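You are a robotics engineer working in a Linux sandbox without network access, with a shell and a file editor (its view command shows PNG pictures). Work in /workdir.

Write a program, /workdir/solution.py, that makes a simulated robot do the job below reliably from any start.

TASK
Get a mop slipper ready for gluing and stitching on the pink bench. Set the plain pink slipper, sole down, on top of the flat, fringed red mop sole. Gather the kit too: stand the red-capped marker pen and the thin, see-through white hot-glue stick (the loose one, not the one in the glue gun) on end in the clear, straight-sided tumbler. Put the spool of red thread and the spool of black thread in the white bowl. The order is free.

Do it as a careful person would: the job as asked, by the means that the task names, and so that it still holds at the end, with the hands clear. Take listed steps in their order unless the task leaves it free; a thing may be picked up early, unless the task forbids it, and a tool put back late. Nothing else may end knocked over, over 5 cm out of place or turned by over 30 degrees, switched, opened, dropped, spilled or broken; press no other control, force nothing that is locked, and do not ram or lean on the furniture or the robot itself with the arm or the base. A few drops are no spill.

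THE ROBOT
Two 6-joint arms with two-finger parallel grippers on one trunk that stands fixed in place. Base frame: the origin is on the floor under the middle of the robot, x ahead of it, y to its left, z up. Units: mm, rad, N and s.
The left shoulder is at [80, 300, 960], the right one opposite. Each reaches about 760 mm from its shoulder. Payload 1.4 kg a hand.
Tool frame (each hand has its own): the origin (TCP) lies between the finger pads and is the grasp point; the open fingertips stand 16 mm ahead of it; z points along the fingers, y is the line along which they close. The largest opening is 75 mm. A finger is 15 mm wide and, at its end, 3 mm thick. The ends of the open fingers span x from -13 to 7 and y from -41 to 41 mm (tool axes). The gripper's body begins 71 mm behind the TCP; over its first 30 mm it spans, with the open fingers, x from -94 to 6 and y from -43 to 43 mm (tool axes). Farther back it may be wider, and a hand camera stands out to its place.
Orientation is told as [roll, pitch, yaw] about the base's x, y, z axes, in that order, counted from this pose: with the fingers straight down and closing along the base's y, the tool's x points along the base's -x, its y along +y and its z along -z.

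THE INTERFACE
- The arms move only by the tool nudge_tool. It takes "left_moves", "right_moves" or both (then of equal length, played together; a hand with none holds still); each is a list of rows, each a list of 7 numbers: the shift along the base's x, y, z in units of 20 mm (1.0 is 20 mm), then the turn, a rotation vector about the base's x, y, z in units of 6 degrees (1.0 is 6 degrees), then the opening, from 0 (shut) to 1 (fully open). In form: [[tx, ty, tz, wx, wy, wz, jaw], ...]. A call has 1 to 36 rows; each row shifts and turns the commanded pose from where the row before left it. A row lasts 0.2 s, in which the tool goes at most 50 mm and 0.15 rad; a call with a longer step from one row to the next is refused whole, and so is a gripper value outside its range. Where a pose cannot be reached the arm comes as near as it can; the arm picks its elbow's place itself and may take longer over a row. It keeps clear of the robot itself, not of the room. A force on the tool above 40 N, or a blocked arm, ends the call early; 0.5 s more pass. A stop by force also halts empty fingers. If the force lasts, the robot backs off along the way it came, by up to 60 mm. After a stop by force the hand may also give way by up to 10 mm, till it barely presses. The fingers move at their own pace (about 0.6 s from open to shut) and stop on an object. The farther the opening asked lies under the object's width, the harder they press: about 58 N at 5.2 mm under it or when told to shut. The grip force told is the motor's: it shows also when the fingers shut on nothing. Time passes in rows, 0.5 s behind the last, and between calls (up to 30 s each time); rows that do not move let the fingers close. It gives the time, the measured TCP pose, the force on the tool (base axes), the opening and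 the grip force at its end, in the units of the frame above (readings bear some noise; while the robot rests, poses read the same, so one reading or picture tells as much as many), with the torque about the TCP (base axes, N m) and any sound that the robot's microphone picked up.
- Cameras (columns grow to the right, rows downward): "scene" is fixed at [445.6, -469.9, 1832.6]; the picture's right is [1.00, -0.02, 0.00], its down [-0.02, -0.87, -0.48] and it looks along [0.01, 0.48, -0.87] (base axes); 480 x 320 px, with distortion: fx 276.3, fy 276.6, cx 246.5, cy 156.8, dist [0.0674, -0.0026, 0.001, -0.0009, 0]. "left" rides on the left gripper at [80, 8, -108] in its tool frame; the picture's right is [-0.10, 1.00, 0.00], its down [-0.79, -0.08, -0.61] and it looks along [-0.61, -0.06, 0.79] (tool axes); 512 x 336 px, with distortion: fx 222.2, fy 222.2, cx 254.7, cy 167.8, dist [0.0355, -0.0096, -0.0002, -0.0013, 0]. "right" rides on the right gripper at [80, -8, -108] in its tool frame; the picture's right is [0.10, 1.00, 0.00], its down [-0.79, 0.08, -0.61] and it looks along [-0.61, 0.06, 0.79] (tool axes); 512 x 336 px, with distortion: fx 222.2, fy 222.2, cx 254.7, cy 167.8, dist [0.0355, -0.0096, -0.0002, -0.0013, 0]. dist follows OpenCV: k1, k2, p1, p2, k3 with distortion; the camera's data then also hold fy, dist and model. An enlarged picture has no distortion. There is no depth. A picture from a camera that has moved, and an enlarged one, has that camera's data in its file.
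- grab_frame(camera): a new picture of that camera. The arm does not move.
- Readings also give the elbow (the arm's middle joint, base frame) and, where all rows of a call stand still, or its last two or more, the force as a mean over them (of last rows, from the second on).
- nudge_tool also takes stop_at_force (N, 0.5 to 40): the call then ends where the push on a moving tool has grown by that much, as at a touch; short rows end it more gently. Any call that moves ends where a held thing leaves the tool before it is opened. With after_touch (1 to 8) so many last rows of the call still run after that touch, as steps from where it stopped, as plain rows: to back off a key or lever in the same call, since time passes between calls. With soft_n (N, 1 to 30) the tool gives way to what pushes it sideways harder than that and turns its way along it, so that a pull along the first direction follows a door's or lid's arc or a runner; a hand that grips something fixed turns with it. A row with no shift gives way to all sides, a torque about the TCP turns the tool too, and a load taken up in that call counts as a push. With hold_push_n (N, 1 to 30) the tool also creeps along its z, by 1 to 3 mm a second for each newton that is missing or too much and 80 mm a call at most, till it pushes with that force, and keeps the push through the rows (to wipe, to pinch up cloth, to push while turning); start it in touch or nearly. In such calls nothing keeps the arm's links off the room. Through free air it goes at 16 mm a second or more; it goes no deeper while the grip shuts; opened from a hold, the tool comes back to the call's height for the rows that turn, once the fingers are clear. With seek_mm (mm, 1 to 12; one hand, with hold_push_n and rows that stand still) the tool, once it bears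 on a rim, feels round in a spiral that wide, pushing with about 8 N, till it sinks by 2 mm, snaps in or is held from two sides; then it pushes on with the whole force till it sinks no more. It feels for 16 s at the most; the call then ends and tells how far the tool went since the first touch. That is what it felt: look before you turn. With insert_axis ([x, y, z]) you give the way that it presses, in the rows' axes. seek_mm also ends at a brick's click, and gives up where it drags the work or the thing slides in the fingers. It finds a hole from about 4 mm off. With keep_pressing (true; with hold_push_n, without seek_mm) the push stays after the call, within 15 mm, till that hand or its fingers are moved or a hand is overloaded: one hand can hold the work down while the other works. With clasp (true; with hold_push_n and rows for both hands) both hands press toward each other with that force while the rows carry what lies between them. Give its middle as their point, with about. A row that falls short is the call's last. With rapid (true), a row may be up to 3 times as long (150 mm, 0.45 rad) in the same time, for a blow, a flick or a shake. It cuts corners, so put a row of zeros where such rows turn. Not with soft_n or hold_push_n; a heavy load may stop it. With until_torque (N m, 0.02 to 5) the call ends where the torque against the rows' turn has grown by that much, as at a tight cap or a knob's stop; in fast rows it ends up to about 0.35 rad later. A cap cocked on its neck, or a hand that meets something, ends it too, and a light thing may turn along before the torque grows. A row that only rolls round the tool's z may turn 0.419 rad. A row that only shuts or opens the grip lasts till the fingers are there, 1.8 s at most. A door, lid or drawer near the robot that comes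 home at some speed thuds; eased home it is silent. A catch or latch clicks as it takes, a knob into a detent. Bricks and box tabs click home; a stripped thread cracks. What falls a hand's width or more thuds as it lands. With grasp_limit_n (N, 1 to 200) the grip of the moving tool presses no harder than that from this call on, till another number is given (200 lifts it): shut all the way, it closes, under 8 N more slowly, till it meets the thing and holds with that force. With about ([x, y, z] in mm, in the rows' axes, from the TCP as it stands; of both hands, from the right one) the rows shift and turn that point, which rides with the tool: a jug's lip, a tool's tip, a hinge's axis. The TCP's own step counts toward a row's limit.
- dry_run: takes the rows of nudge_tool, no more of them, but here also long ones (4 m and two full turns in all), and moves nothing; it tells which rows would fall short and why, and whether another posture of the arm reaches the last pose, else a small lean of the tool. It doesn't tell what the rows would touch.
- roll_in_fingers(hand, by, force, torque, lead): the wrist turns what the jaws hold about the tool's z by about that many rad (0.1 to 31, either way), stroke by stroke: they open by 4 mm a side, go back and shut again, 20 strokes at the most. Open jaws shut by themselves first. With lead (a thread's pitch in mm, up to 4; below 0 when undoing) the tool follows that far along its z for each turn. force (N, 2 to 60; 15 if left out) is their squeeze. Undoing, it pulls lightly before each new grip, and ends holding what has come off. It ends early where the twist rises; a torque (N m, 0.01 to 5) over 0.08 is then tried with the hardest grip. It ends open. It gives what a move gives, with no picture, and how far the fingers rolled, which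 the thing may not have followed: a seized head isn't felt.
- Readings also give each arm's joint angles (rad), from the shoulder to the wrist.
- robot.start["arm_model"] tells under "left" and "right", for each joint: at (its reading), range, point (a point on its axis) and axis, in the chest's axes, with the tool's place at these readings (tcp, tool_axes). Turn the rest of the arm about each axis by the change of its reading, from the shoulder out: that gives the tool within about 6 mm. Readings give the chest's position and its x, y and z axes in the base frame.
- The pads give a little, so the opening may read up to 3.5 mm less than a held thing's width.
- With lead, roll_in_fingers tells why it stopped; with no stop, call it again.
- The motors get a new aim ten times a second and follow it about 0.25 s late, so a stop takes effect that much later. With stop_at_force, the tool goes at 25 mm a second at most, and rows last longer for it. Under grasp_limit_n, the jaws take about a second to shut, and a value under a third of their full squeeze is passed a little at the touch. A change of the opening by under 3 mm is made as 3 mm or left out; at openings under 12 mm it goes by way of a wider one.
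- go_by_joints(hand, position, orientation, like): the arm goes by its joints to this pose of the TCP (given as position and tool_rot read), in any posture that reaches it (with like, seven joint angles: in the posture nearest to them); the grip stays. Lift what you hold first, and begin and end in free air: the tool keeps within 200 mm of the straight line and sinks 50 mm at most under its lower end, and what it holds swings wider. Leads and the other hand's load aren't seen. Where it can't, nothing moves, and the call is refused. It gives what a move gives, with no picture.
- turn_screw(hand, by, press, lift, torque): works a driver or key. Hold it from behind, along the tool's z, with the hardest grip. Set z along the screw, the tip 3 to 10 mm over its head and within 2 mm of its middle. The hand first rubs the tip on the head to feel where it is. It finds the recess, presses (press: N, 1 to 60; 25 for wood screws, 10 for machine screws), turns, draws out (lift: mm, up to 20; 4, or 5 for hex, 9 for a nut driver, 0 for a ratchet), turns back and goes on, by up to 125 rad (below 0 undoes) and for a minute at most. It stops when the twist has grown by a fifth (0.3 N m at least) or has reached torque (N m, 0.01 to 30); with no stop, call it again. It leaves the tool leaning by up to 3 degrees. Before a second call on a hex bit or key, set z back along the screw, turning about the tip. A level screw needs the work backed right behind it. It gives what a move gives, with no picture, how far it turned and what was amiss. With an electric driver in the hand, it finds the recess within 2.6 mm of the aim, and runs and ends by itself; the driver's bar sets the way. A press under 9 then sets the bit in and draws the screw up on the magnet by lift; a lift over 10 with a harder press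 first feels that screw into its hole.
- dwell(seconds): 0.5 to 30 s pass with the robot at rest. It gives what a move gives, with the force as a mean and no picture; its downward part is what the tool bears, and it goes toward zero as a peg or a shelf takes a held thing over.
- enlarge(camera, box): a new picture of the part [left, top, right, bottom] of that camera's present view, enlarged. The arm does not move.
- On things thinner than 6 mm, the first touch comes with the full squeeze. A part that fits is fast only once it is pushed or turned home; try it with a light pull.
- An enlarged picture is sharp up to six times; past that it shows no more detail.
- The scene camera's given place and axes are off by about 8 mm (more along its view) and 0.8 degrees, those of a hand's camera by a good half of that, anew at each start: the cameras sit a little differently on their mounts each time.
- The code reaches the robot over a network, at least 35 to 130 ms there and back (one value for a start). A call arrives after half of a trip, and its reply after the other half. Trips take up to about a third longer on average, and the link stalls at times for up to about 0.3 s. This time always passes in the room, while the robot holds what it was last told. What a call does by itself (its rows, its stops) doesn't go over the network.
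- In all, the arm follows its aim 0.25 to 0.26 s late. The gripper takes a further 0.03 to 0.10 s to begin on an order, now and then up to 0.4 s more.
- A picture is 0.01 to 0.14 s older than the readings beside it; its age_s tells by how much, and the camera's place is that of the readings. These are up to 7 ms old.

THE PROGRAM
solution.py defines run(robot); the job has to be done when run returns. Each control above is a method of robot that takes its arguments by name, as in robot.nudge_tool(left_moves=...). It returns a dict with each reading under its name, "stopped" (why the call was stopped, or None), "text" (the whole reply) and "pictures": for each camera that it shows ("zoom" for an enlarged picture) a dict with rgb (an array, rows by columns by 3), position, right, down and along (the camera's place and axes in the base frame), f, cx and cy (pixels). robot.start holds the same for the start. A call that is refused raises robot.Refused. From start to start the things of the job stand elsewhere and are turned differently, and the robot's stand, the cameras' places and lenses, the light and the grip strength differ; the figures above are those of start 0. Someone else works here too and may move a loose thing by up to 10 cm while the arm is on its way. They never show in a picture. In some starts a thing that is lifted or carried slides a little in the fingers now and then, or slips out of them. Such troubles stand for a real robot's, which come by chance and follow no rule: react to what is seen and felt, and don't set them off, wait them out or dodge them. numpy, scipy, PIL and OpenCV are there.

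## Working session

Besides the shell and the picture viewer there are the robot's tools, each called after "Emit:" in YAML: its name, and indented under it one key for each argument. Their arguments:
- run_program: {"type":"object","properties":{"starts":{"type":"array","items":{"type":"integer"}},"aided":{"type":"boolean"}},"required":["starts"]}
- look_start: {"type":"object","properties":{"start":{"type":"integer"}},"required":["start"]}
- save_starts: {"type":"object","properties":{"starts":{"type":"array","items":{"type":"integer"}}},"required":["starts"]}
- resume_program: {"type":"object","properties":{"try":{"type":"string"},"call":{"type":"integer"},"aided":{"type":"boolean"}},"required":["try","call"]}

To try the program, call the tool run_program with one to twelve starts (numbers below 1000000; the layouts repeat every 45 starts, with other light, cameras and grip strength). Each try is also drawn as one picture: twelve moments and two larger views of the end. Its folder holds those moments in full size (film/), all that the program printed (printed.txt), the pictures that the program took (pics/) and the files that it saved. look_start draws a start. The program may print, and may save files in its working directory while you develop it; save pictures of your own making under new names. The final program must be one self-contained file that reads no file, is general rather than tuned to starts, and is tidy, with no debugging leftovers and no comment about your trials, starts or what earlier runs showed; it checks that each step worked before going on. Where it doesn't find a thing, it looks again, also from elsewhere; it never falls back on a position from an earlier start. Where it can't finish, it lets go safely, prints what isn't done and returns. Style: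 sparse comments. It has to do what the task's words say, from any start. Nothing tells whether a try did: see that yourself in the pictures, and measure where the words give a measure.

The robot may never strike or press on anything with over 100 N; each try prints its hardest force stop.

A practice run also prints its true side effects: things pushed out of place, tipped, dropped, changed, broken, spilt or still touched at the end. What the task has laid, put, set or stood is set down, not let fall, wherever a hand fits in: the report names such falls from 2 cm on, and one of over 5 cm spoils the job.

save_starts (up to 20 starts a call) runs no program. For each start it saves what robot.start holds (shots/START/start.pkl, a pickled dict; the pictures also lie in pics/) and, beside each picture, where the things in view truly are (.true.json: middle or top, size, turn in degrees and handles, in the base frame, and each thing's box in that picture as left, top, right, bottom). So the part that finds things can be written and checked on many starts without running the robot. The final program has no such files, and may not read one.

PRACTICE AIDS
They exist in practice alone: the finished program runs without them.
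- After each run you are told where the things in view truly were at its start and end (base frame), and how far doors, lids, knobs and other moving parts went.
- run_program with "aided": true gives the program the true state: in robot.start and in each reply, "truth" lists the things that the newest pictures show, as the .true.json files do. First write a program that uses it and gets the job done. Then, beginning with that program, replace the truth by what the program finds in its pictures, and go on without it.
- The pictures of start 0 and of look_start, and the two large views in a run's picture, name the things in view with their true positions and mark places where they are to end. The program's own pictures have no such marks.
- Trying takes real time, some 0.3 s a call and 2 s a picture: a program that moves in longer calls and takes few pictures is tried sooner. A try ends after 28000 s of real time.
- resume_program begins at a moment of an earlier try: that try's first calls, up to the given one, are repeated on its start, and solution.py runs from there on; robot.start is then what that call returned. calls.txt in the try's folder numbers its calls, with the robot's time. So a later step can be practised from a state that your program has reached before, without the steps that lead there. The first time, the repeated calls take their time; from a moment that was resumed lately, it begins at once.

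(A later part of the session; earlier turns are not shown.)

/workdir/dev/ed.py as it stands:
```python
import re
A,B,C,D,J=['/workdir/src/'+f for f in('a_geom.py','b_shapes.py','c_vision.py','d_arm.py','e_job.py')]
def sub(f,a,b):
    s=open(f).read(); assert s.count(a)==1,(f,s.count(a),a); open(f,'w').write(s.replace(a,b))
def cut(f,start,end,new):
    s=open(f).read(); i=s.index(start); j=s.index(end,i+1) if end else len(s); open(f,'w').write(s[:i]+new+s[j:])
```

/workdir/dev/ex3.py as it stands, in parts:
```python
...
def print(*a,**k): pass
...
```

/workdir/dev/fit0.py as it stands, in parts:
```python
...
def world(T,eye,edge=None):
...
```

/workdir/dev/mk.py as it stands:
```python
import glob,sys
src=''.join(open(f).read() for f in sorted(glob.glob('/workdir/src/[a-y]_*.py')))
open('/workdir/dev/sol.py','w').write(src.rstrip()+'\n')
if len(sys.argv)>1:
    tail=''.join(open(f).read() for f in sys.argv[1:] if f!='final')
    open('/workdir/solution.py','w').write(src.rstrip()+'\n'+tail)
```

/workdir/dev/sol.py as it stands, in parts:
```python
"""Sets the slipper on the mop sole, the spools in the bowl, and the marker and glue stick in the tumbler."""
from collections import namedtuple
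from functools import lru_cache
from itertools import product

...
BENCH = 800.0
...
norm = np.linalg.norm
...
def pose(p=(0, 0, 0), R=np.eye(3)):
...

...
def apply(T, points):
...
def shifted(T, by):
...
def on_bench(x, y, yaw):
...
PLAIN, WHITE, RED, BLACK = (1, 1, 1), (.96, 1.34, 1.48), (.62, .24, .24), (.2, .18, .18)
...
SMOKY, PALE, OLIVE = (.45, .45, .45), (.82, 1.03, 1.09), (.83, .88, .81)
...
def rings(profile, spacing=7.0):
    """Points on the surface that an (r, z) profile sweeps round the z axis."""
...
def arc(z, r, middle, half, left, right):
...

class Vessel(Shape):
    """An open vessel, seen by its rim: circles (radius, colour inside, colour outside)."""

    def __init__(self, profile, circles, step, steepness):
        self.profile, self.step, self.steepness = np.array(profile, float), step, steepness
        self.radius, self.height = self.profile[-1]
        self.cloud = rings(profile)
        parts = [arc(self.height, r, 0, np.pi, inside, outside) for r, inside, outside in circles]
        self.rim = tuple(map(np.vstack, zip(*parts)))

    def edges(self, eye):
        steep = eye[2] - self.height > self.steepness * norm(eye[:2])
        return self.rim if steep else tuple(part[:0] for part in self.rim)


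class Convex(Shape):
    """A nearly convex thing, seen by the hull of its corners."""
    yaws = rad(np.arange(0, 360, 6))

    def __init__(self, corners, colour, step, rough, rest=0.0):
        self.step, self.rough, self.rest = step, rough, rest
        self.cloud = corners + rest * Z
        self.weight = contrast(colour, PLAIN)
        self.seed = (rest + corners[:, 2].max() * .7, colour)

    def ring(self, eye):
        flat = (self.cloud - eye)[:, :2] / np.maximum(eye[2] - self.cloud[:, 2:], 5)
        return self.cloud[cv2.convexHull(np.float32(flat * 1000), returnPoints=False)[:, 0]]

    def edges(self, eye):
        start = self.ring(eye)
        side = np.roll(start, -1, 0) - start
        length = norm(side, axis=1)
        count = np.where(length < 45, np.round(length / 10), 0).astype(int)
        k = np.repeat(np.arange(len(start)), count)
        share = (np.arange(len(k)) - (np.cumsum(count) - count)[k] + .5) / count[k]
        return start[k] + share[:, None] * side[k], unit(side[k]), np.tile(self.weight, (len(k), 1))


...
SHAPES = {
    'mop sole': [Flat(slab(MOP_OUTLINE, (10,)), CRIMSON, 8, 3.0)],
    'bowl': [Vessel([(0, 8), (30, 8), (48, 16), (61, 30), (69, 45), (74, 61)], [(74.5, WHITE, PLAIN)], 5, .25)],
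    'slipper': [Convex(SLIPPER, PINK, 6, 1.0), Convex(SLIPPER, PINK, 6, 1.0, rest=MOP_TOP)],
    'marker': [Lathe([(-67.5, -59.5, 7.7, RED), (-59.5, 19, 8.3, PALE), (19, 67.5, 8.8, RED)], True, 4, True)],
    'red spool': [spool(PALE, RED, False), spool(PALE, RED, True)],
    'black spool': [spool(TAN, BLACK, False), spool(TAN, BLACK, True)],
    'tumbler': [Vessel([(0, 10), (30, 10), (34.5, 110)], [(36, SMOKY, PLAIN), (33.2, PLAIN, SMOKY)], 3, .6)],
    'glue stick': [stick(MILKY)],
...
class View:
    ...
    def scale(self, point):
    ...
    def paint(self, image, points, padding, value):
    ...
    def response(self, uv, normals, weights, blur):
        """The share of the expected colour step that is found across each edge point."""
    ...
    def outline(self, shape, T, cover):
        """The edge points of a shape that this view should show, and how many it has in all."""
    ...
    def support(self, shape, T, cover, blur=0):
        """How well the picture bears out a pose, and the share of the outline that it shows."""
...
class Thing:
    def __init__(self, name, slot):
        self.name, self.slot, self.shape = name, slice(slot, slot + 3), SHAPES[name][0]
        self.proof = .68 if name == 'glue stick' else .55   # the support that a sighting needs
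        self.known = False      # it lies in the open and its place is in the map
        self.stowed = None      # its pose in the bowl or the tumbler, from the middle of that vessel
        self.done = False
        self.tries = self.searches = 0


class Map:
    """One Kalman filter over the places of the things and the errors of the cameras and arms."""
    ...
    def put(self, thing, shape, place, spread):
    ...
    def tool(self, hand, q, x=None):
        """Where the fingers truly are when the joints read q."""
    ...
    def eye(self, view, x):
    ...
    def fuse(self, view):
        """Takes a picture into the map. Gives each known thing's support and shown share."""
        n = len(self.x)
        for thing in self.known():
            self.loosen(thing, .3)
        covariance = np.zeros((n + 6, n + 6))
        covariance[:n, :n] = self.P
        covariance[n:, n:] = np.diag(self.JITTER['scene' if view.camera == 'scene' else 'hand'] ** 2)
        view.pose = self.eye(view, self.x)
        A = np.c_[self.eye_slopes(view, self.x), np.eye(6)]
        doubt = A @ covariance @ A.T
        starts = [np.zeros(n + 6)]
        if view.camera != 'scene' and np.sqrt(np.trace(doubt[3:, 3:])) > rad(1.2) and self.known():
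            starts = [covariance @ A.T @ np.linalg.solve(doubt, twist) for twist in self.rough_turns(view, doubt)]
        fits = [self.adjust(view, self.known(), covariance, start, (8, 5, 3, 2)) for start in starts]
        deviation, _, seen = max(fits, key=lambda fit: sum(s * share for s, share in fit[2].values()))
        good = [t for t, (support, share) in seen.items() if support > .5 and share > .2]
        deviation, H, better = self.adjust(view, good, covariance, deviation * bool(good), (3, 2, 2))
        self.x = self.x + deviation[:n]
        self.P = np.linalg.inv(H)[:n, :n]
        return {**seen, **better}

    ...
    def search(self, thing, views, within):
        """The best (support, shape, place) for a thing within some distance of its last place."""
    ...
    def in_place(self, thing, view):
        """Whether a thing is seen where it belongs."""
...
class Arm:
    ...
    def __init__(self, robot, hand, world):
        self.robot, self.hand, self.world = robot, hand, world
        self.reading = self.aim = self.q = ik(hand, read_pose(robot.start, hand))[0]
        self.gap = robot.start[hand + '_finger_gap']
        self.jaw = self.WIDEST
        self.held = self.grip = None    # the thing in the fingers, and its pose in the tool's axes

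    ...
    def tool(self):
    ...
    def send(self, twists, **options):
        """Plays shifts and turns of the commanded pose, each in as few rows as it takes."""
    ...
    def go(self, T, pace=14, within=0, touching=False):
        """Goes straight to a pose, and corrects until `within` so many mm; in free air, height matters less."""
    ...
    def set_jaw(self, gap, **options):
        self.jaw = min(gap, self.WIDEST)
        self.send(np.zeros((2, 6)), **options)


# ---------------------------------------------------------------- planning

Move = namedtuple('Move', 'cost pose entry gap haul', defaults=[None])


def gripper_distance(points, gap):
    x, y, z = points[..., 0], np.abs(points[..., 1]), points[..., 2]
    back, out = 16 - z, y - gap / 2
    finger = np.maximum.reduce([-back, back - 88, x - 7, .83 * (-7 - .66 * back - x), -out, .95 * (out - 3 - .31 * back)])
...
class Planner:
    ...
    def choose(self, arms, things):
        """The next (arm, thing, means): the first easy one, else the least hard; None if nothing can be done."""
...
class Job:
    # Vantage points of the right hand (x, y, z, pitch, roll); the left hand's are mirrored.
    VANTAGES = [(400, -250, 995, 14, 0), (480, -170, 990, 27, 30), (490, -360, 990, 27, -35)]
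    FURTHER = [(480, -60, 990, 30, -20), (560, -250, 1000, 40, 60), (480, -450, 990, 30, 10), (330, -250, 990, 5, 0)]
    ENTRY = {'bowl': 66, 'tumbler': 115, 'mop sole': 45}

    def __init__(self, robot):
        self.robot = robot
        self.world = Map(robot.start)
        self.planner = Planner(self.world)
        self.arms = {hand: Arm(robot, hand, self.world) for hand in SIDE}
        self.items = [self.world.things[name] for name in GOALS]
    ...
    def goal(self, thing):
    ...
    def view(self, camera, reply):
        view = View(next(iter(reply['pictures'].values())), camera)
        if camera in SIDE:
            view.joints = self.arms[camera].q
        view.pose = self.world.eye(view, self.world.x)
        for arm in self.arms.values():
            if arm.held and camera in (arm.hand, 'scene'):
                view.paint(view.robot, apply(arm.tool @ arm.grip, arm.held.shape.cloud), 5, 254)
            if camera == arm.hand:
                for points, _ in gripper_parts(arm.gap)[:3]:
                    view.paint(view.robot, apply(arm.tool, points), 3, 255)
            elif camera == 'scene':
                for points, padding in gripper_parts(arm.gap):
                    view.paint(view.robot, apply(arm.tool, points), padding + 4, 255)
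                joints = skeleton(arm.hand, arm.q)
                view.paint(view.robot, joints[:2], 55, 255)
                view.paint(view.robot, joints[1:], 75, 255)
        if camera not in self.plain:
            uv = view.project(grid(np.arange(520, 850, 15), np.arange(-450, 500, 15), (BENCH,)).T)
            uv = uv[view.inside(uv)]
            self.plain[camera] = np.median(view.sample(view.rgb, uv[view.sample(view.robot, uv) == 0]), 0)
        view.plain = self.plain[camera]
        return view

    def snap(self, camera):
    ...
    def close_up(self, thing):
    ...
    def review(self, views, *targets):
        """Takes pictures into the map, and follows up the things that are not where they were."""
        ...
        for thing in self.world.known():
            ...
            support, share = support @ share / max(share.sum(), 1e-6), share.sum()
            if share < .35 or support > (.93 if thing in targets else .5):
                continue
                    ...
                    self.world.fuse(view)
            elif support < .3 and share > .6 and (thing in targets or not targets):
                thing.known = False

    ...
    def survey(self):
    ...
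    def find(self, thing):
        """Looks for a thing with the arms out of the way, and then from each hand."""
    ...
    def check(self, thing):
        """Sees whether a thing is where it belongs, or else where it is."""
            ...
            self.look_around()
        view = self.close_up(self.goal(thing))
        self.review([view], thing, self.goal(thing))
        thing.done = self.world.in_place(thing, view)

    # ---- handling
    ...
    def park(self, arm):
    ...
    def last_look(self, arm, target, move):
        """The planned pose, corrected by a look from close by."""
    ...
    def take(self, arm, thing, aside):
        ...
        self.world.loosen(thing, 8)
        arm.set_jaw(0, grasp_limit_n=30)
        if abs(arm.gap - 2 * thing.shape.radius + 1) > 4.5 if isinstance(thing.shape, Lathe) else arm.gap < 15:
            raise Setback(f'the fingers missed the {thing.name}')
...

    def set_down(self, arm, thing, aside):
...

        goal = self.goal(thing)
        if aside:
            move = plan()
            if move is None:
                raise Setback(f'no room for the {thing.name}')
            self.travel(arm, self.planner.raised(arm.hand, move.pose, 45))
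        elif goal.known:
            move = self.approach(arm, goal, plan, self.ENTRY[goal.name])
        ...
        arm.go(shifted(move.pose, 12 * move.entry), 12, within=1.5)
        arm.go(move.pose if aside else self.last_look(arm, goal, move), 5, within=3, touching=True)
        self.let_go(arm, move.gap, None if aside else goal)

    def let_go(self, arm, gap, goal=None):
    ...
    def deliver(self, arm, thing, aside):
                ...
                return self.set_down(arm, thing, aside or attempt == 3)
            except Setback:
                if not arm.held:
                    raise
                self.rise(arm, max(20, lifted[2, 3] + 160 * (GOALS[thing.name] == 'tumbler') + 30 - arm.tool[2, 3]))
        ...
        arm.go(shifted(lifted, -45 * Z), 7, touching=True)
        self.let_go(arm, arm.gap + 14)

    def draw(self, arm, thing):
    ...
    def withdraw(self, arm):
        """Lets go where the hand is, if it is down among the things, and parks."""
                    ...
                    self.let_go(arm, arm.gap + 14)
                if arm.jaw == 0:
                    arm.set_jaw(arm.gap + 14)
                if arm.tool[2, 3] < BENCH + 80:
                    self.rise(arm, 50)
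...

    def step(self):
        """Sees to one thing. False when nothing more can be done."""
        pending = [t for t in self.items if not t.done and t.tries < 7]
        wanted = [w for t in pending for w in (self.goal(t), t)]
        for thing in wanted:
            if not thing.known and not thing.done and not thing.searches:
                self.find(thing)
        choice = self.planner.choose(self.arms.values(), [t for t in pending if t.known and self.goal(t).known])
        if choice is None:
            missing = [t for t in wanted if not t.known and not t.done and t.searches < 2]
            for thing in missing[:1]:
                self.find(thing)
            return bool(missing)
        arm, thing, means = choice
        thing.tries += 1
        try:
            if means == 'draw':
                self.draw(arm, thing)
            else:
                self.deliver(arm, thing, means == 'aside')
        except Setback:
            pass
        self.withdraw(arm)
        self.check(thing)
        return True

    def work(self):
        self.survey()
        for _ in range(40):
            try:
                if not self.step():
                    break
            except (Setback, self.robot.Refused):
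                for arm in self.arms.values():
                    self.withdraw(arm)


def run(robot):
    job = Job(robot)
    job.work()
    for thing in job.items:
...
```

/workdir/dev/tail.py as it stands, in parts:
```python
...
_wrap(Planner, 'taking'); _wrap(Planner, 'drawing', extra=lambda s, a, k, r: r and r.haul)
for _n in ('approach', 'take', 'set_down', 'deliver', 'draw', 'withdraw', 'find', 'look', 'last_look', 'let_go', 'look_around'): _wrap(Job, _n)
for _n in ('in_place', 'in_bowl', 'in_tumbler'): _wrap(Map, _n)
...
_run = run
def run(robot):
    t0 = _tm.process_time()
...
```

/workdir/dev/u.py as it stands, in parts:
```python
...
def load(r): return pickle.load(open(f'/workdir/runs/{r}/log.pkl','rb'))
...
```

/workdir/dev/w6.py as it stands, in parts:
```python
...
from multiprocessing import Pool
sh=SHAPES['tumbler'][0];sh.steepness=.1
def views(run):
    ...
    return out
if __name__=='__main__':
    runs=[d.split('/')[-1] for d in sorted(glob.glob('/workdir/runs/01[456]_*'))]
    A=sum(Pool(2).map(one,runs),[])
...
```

```bash
cd /workdir/dev && grep -nE "red spool|red s:" ../runs/016_start18/notes.txt | grep -vE "fuse \[scene\] -> .*black" | tail -n +12 | sed 's/  */ /g' | cut -c1-170 | head -70; for r in 39 41; do grep -A12 " draw \[" ../runs/016_start$r/notes.txt | grep -E "search|choose|fuse"; done
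```

```text
114: 76 fuse [left] -> bowl:[0.42,0.92] marke:[0.74,0.76] red s:[0.99,1.00] black:[-0.00,0.73] glue :[0.92,0.79] 
131: 89 fuse [scene] -> bowl:[1.00,1.00] marke:[0.82,1.00] red s:[0.99,0.95] tumbl:[0.87,1.00] glue :[1.00,0.55] 
132: 89 fuse [scene] -> mop s:[1.00,0.27] bowl:[1.00,1.00] marke:[0.80,1.00] red s:[0.99,1.00] glue :[0.99,0.57] 
134: 89 fuse [scene] -> bowl:[1.00,0.23] marke:[0.82,1.00] red s:[1.00,0.27] tumbl:[0.87,1.00] glue :[0.99,0.40] 
135: 89 fuse [scene] -> bowl:[1.00,1.00] marke:[0.80,1.00] red s:[0.99,1.00] tumbl:[0.86,1.00] glue :[0.99,0.55] 
136: 89 fuse [scene] -> mop s:[1.00,0.53] bowl:[1.00,1.00] red s:[1.00,1.00] tumbl:[0.86,1.00] glue :[1.00,0.52] 
137: 89 fuse [scene] -> mop s:[1.00,1.00] slipp:[-0.00,0.24] red s:[0.99,1.00] 
143: 89 taking [left,red spool,False] -> 
144: 89 taking [right,red spool,False] -> 
150: 93 fuse [right] -> mop s:[0.64,0.64] bowl:[0.92,0.71] red s:[0.85,0.96] black:[0.74,1.00] 
158: 97 fuse [right] -> red s:[0.90,0.67] black:[0.76,1.00] 
169:104 fuse [right] -> mop s:[0.62,0.64] bowl:[0.94,0.66] slipp:[0.37,0.22] red s:[0.89,0.75] 
170:104 fuse [scene] -> bowl:[1.00,0.82] marke:[0.92,0.76] red s:[1.00,1.00] glue :[0.99,0.52] 
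176:110 fuse [scene] -> bowl:[1.00,0.65] marke:[0.92,0.76] red s:[1.00,1.00] glue :[0.99,0.52] 
187:115 fuse [scene] -> bowl:[1.00,1.00] marke:[0.92,0.76] red s:[0.99,1.00] glue :[0.99,0.55] 
192:115 taking [left,red spool,False] -> 
193:115 taking [right,red spool,False] -> 
216:131 fuse [scene] -> bowl:[1.00,0.29] marke:[0.81,1.00] red s:[1.00,0.41] tumbl:[0.89,1.00] 
223:137 fuse [scene] -> bowl:[1.00,0.29] marke:[0.85,0.67] red s:[0.99,0.41] tumbl:[1.00,0.73] 
234:144 fuse [scene] -> bowl:[1.00,0.29] marke:[0.83,1.00] red s:[0.99,0.41] tumbl:[0.86,1.00] 
240:144 taking [left,red spool,False] -> 
241:144 taking [right,red spool,False] -> 
244:144 taking [left,red spool,True] -> 
245:144 taking [right,red spool,True] -> 
246:144 drawing [left,red spool] -> Move(c16.4 p[761.2 20.7 846.5] pitch66 gap0) [-30.8 39.4 0. ]
247:144 drawing [right,red spool] -> Move(c28.2 p[759.7 1.6 844.9] pitch72 gap0) [-29.9 -40.1 0. ]
271:164 fuse [scene] -> bowl:[1.00,0.29] red s:[0.99,0.41] tumbl:[1.00,0.86] 
277:167 fuse [scene] -> bowl:[1.00,0.29] red s:[0.99,0.41] tumbl:[1.00,0.71] 
288:172 fuse [scene] -> bowl:[1.00,0.29] red s:[0.99,0.41] tumbl:[0.83,1.00] 
293:180 fuse [scene] -> bowl:[1.00,1.00] red s:[0.98,0.95] tumbl:[0.83,1.00] 
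294:180 fuse [scene] -> mop s:[1.00,0.27] bowl:[1.00,1.00] red s:[0.98,1.00] 
296:180 fuse [scene] -> bowl:[1.00,0.23] red s:[1.00,0.23] tumbl:[0.83,1.00] 
297:180 fuse [scene] -> bowl:[1.00,1.00] red s:[0.98,1.00] tumbl:[0.83,1.00] 
298:180 fuse [scene] -> mop s:[0.99,0.53] bowl:[1.00,1.00] red s:[0.99,1.00] tumbl:[0.83,1.00] 
299:180 fuse [scene] -> mop s:[1.00,1.00] slipp:[-0.00,0.24] red s:[0.99,1.00] 
305:180 taking [left,red spool,False] -> 
306:180 taking [right,red spool,False] -> 
311:180 taking [left,red spool,True] -> 
312:180 taking [right,red spool,True] -> 
317:180 drawing [left,red spool] -> Move(c16.8 p[760.7 20.1 846.5] pitch66 gap0) [-30.8 39.4 0. ]
318:180 drawing [right,red spool] -> Move(c27.9 p[759.2 1. 844.9] pitch72 gap0) [-29.9 -40.1 0. ]
319:180 choose -> [left,red spool,draw] 
320:180 drawing [left,red spool] -> Move(c16.8 p[760.7 20.1 846.5] pitch66 gap0) [-30.8 39.4 0. ]
323:184 fuse [left] -> red s:[-0.08,0.95] 
324:184 fuse [scene] -> red s:[0.07,1.00] tumbl:[1.00,0.65] 
325:184 search [red spool,140] -> [0.35,S,[797.7 -8.7 800. ]] 
326:184 SETBACK in look the red spool has gone
338:194 search [red spool,280] -> [0.97,S,[778.3 9. 800. ]] 
340:195 fuse [scene] -> bowl:[1.00,1.00] red s:[0.99,1.00] 
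341:195 in_place [red spool,scene] -> False 
344:195 taking [left,red spool,False] -> 
345:195 taking [right,red spool,False] -> 
350:195 taking [left,red spool,True] -> 
351:195 taking [right,red spool,True] -> 
356:195 drawing [left,red spool] -> Move(c17.5 p[759.4 19.8 846.5] pitch66 gap0) [-6.9 49.5 0. ]
357:195 drawing [right,red spool] -> Move(c27.7 p[757. 3.1 844.9] pitch72 gap0) [-29.9 -40.1 0. ]
358:195 choose -> [left,red spool,draw] 
359:195 drawing [left,red spool] -> Move(c17.5 p[759.4 19.8 846.5] pitch66 gap0) [-6.9 49.5 0. ]
362:199 fuse [left] -> red s:[-0.05,0.82] 
363:199 fuse [scene] -> red s:[0.03,1.00] tumbl:[1.00,0.67] 
364:199 search [red spool,140] -> [0.28,S,[794.7 -8.5 800. ]] 
365:199 SETBACK in look the red spool has gone
377:209 search [red spool,280] -> [0.97,S,[777.1 8.9 800. ]] 
379:210 fuse [scene] -> bowl:[1.00,1.00] red s:[0.99,1.00] 
380:210 in_place [red spool,scene] -> False 
383:210 taking [left,red spool,False] -> 
384:210 taking [right,red spool,False] -> 
389:210 taking [left,red spool,True] -> 
390:210 taking [right,red spool,True] -> 
395:210 drawing [left,red spool] -> Move(c18.3 p[758.1 19.6 846.5] pitch66 gap0) [-6.9 49.5 0. ]
152 fuse [scene] -> bowl:[1.00,1.00] red s:[0.02,1.00] tumbl:[0.89,0.44] 
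152 search [red spool,140] -> [0.00,None,None] 
160 fuse [scene] -> bowl:[1.00,0.23] tumbl:[0.91,1.00] 
160 fuse [scene] -> bowl:[1.00,1.00] tumbl:[0.90,1.00] 
160 fuse [scene] -> mop s:[0.87,0.19] bowl:[1.00,1.00] slipp:[1.00,0.16] tumbl:[0.91,1.00] 
160 fuse [scene] -> mop s:[0.93,0.84] bowl:[1.00,0.49] slipp:[1.00,1.00] 
173 fuse [scene] -> bowl:[1.00,1.00] red s:[0.15,1.00] tumbl:[0.89,0.44] 
173 search [red spool,140] -> [0.72,S,[747.3   9.5 800. ]] 
173 fuse [scene] -> bowl:[1.00,1.00] red s:[0.89,0.50] tumbl:[0.93,0.43] 
173 choose  -> [left,red spool,direct] 
132 fuse [scene] -> bowl:[1.00,1.00] tumbl:[0.97,1.00] 
132 choose  -> [right,red spool,direct] 
136 fuse [right] -> red s:[0.00,0.95] 
136 fuse [scene] -> bowl:[1.00,0.41] marke:[0.94,0.66] red s:[0.00,1.00] tumbl:[0.96,1.00] 
```

```bash
cd /workdir/dev && python3 - <<'E'
from ed import *
cut(B,"class Vessel(Shape):","class Convex(Shape):",'''class Vessel(Shape):
    """An open vessel, seen by its rim: circles (radius, colour inside, colour outside)."""

    def __init__(self, profile, circles, step, steepness):
        self.profile, self.step, self.steepness = np.array(profile, float), step, steepness
        self.radius, self.height = self.profile[-1]
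        self.cloud = rings(profile)
        parts = [arc(self.height, r, 0, np.pi, inside, outside) for r, inside, outside in circles]
        self.rim = tuple(map(np.vstack, zip(*parts)))

    def edges(self, eye):
        """Seen less steeply than `steepness` the rim fades, and at half of that it is lost."""
        points, tangents, weights = self.rim
        fading = self.steepness * norm(eye[:2]) / max(eye[2] - self.height, 1)
        shown = slice(None if fading < 2.1 else 0)
        return points[shown], tangents[shown], weights[shown] * max(fading, 1)


''')
sub(B,"[(74.5, WHITE, PLAIN)], 5, .25)]","[(74.5, WHITE, PLAIN)], 5, .45)]")
sub(B,"(33.2, PLAIN, SMOKY)], 3, .6)]","(33.2, PLAIN, SMOKY)], 3, .9)]")
E
python3 mk.py; sed -i 's/sh.steepness=.1//; s/^sh=SHAPES\[.tumbler.\]\[0\];$/sh=SHAPES["tumbler"][0]/' w6.py; python3 w6.py
```

```text
s 0.5 0.6 10 dist 1235 support [-0.05  0.2   0.52  0.56] toward 4.1+-5.3 across -0.0+-0.3
s 0.6 0.7 7 dist 1356 support [0.38 0.68 0.69 0.77] toward -0.0+-0.0 across 0.0+-0.1
s 0.7 0.85 23 dist 1288 support [0.29 0.7  0.77 0.79] toward 0.1+-0.3 across 0.0+-0.1
s 0.85 1.1 41 dist 1368 support [0.79 0.83 0.84 0.89] toward -0.0+-0.0 across -0.0+-0.0
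s 1.1 9 34 dist 1050 support [0.82 0.86 0.89 0.89] toward -0.0+-0.0 across 0.0+-0.0
lr 0.4 0.5 5 dist 410 support [0.31 0.39 0.57 0.59] toward -0.2+-1.7 across 0.4+-0.9
lr 0.5 0.6 6 dist 394 support [0.5  0.53 0.61 0.65] toward -1.2+-1.1 across -0.1+-0.8
lr 0.6 0.7 2 dist 375 support [0.61 0.61 0.61 0.62] toward -0.3+-0.1 across 0.1+-0.0
014_start3 68 [   0.73 1259.68    0.63    0.56    0.02    0.04]
015_start15 14 [   0.62 1448.02    0.76    0.67    0.03   -0.  ]
015_start15 14 [   0.61 1436.38    0.76    0.68    0.03    0.03]
015_start19 14 [   0.64 1342.72    0.78    0.69   -0.     -0.01]
015_start19 14 [   0.64 1341.98    0.77    0.69   -0.04    0.06]
015_start19 14 [   0.64 1341.86    0.77    0.69   -0.04   -0.03]
015_start19 68 [   0.65 1342.16    0.42    0.38   -0.08    0.14]
015_start22 14 [   0.71 1369.71    0.75    0.67   -0.      0.  ]
015_start22 14 [   0.7  1362.77    0.75    0.67   -0.04    0.09]
015_start22 14 [   0.7  1363.36    0.74    0.66    0.09   -0.01]
015_start22 65 [   0.71 1364.11    0.38    0.35    1.07    0.29]
015_start22 69 [   0.7  1363.82    0.31    0.29    1.29    0.24]
016_start16 14 [   0.57 1234.38   -0.04   -0.02    5.18    0.44]
016_start16 14 [   0.56 1241.18   -0.02   -0.05    2.42    0.48]
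016_start16 14 [   0.56 1241.17   -0.02    0.51   12.76   -0.47]
016_start16 14 [   0.56 1241.37   -0.01    0.09    9.01   -0.56]
016_start16 14 [   0.56 1241.46   -0.02    0.54   13.21   -0.17]
016_start16 36 [   0.56 1231.24    0.62    0.56   -0.29   -0.06]
016_start16 36 [   0.56 1230.83    0.61    0.55   -0.19   -0.  ]
016_start16 36 [   0.56 1230.73    0.56    0.51   -0.25   -0.12]
016_start16 36 [   0.56 1230.82    0.6     0.54   -0.4     0.12]
016_start16 36 [   0.56 1230.82    0.59    0.53   -0.56   -0.06]
```

```bash
cd /workdir/dev && cat > w7.py <<'E'
from w6 import *
def one(run):
    cv2.setNumThreads(1)
    vs=[(w,t) for c,w,t in __import__('itertools').takewhile(lambda v:v[0]<=28,views(run))]
    L=load(run);m=Map(L[0][2]);t=m.things['tumbler']
    things=vs[7][1]
    for n,(k,x) in things.items():
        if n not in('tumbler','glue stick'): m.put(m.things[n],SHAPES[n][k],on_bench(*x),1)
    W=[w for w,_ in vs[:8]]
    s,_,T=m.search(t,W,np.inf)
    for w in W: w.paint(w.robot,apply(T,sh.cloud),6,255)
    s2,_,T2=m.search(t,W,np.inf)
    e=W[0].pose[:3,3]-T[:3,3]
    return '%s steep %.2f true %.2f false %.2f %s'%(run,(e[2]-110)/norm(e[:2]),s,s2,T2[:2,3] if T2 is not None else '')
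if __name__=='__main__':
    runs=[d.split('/')[-1] for d in sorted(glob.glob('/workdir/runs/01[456]_*'))]
    for o in Pool(2).map(one,runs): print(o)
E
python3 w7.py; python3 - <<'E'
from w6 import *
for c,w,t in views('016_start16'):
    if c==36 and w.support(sh,on_bench(635,-162,0),w.robot)[1]>.9: break
T=on_bench(635,-162,0)
p,uv,n,wt,_=w.outline(sh,T,w.robot);r=w.response(uv,n,wt,.75*w.scale(T[:3,3]));print(w.scale(T[:3,3]),r.round(1))
c=uv.mean(0).astype(int);im=np.uint8(w.rgb[max(0,c[1]-40):c[1]+110,c[0]-70:c[0]+70,::-1]);cv2.imwrite('a.png',cv2.resize(im,None,fx=4,fy=4,interpolation=cv2.INTER_CUBIC))
E
```

```text
014_start12 steep 1.86 true 0.98 false 0.00 
014_start2 steep 1.91 true 0.97 false 0.15 [766.14  28.6 ]
014_start3 steep 0.72 true 0.66 false 0.00 
014_start4 steep 1.09 true 0.78 false 0.00 
014_start7 steep 1.89 true 0.96 false 0.00 
014_start9 steep 0.90 true 0.82 false 0.00 
015_start13 steep 0.93 true 0.89 false 0.00 
015_start14 steep 1.01 true 0.96 false 0.00 
015_start15 steep 0.62 true 0.72 false 0.00 
015_start17 steep 1.18 true 0.93 false 0.00 
015_start19 steep 0.64 true 0.74 false 0.00 
015_start20 steep 0.80 true 0.78 false 0.00 
015_start21 steep 0.61 true 0.62 false 0.00 
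015_start22 steep 0.71 true 0.74 false 0.00 
015_start23 steep 1.01 true 0.89 false 0.00 
015_start24 steep 1.32 true 0.93 false 0.10 [655.06  20.68]
015_start39 steep 0.90 true 0.98 false 0.00 
015_start7 steep 1.89 true 0.96 false 0.00 
016_start16 steep 0.58 true 0.53 false 0.00 
016_start18 steep 0.70 true 0.85 false 0.00 
016_start39 steep 0.90 true 0.98 false 0.00 
016_start41 steep 0.87 true 0.91 false 0.00 
016_start9 steep 0.90 true 0.82 false 0.00 
0.8562447929259347 [ 1.7  1.9  1.6  1.5  0.1 -1.6 -1.1 -1.1 -0.8 -0.7 -1.  -1.5  0.   1.   1.4  2.1  2.8  3.1  3.1  2.6  2.   1.3  1.2  1.6  1.1  1.2  1.5  1.5  1.6  1.4  0.4  0.3  0.2  0.1  1.1  1.4  1.5  1.4  1.4
  1.6  2.3  2.4  2.2  2.1  2.   1.2  1.1  0.8  0.7  0.5 -1.5 -1.3 -1.1 -0.9 -1.5 -0.   0.7  1.4  1.4  1.6  1.9  2.3  2.3  2.2  1.8  1.3  0.9 -0.   0.6  0.7  1.   1.   0.3  0.2  0.3  0.1  0.5  1.1
  1.3  1.4  1.9  2.   2.3  2.3  1.8  1.4]
```

View /workdir/dev/a.png

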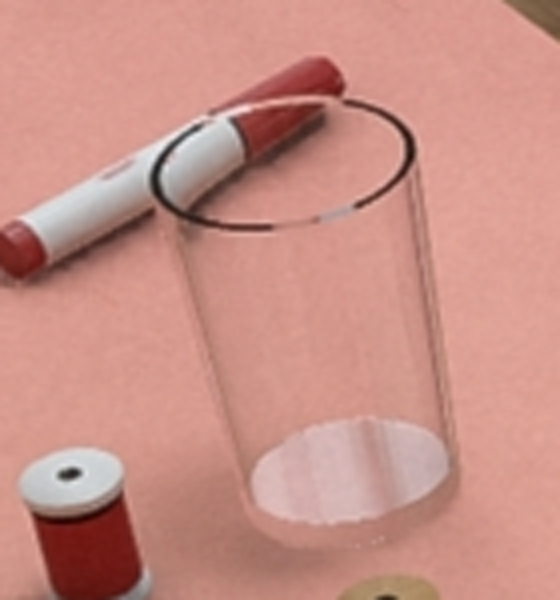

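```bash
cd /workdir/dev && python3 - <<'E'
from ed import *
cut(B,'''    def edges(self, eye):
        """Seen less steeply''',"class Convex(Shape):",'''    def edges(self, eye):
        steep = eye[2] - self.height > self.steepness * norm(eye[:2])
        return self.rim if steep else tuple(part[:0] for part in self.rim)


''')
sub(B,"[(74.5, WHITE, PLAIN)], 5, .45)]","[(74.5, WHITE, PLAIN)], 5, .25)]")
sub(B,"(33.2, PLAIN, SMOKY)], 3, .9)]","(33.2, PLAIN, SMOKY)], 3, .42)]")
sub(C,"        self.proof = .68 if name == 'glue stick' else .55   # the support that a sighting needs\n",
"        self.proof = {'glue stick': .68, 'tumbler': .36}.get(name, .55)     # the support that a sighting needs\n")
sub(C,"if support > .5 and share > .2]","if support > min(.5, t.proof) and share > .2]")
sub(J,"support > (.93 if thing in targets else .5):","support > (.93 if thing in targets else min(.5, thing.proof)):")
sub(J,"elif support < .3 and share > .6","elif support < min(.3, thing.proof / 2) and share > .6")
sub(J,"FURTHER = [(480, -60, 990, 30, -20), (560, -250, 1000, 40, 60), (480, -450, 990, 30, 10), (330, -250, 990, 5, 0)]",
"FURTHER = [(450, -200, 1090, 25, 0), (480, -60, 990, 30, -20), (560, -250, 1000, 40, 60), (480, -450, 990, 30, 10),\n               (330, -250, 990, 5, 0)]")
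sub(J,"""        view = self.close_up(self.goal(thing))
        self.review([view], thing, self.goal(thing))
        thing.done = self.world.in_place(thing, view)
""","""        goal = self.goal(thing)
        views = [self.close_up(goal)]
        if thing.known and norm((self.world.x[thing.slot] - self.world.x[goal.slot])[:2]) > 60:
            views.append(self.close_up(thing))
        self.review(views, thing, goal)
        thing.done = self.world.in_place(thing, views[0])
""")
sub(D,"        self.jaw = self.WIDEST\n","        self.jaw = self.opening = self.WIDEST   # the gap asked for, and the one before the last grip\n")
sub(D,"""        self.send(np.zeros((2, 6)), **options)
""","""        self.send(np.zeros((2, 6)), **options)

    def shut(self):
        \"\"\"Grips, and waits for the fingers to come to rest on what gives way.\"\"\"
        self.opening = self.jaw
        for _ in range(5):
            before = self.gap
            self.set_jaw(0, grasp_limit_n=30)
            if before - self.gap < 1.5 and self.gap < self.opening - 5:
                break
""")
sub(J,"        arm.set_jaw(0, grasp_limit_n=30)\n","        arm.shut()\n")
sub(J,"""        arm.go(move.pose if aside else self.last_look(arm, goal, move), 5, within=3, touching=True)
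""","""        T = move.pose if aside else self.last_look(arm, goal, move)
        try:
            arm.go(T, 5, within=3, touching=True)
        except Setback:
            if not arm.held or norm(arm.tool[:3, 3] - T[:3, 3]) > 18:
                raise
""")
s=open(J).read()
s=s.replace("self.let_go(arm, arm.gap + 14)","self.let_go(arm, arm.opening)").replace("""                if arm.jaw == 0:
                    arm.set_jaw(arm.gap + 14)
""","""                if arm.jaw == 0:
                    arm.set_jaw(arm.opening if arm.gap > 2 else 14)
""")
open(J,'w').write(s)
cut(J,"    def step(self):","def run(robot):",'''    def step(self):
        """Sees to one thing. False when nothing more can be done."""
        pending = [t for t in self.items if not t.done and t.tries < 7]
        wanted = [t for t in self.world.things.values() if t in pending or (pending and t not in self.items)]
        for thing in wanted:
            if not thing.known and not thing.done and not thing.searches:
                self.find(thing)
        choice = self.planner.choose(self.arms.values(), [t for t in pending if t.known and self.goal(t).known])
        if choice is None:
            missing = [t for t in wanted if not t.known and not t.done and t.searches < 2]
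            for thing in missing[:1]:
                self.find(thing)
            return bool(missing)
        arm, thing, means = choice
        thing.tries += 1
        with suppress(Setback):
            if means == 'draw':
                self.draw(arm, thing)
            else:
                self.deliver(arm, thing, means == 'aside')
        self.withdraw(arm)
        self.check(thing)
        return True

    def still_holds(self):
        """Looks once more at all that was done."""
        done = [t for t in self.items if t.done]
        for thing in done:
            self.check(thing)
        return all(t.done for t in done)

    def work(self):
        surveyed = False
        for _ in range(40):
            try:
                if not surveyed:
                    self.survey()
                    surveyed = True
                if not self.step() and self.still_holds():
                    break
            except (Setback, self.robot.Refused):
                for arm in self.arms.values():
                    self.withdraw(arm)


''')
sub(J,"            except Setback:\n                continue\n","            except (Setback, self.robot.Refused):\n                continue\n")
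sub(J,"""        for arm in self.arms.values():
            arm.go(shifted(arm.tool, [-60, 0, 80]), 30)
            self.park(arm)
        self.snap('scene')""","""        for arm in self.arms.values():
            if arm.tool[2, 3] < BENCH + 120:
                arm.go(shifted(arm.tool, [-60, 0, 80]), 30)
            self.park(arm)
        self.snap('scene')""")
sub(A,"from functools import lru_cache","from contextlib import suppress\nfrom functools import lru_cache")
s=open('tail.py').read()
s=s.replace("'look_around')","'look_around', 'still_holds')")
open('tail.py','w').write(s)
E
python3 mk.py tail.py; python3 -c "import sol"
```

```text
(no output)
```

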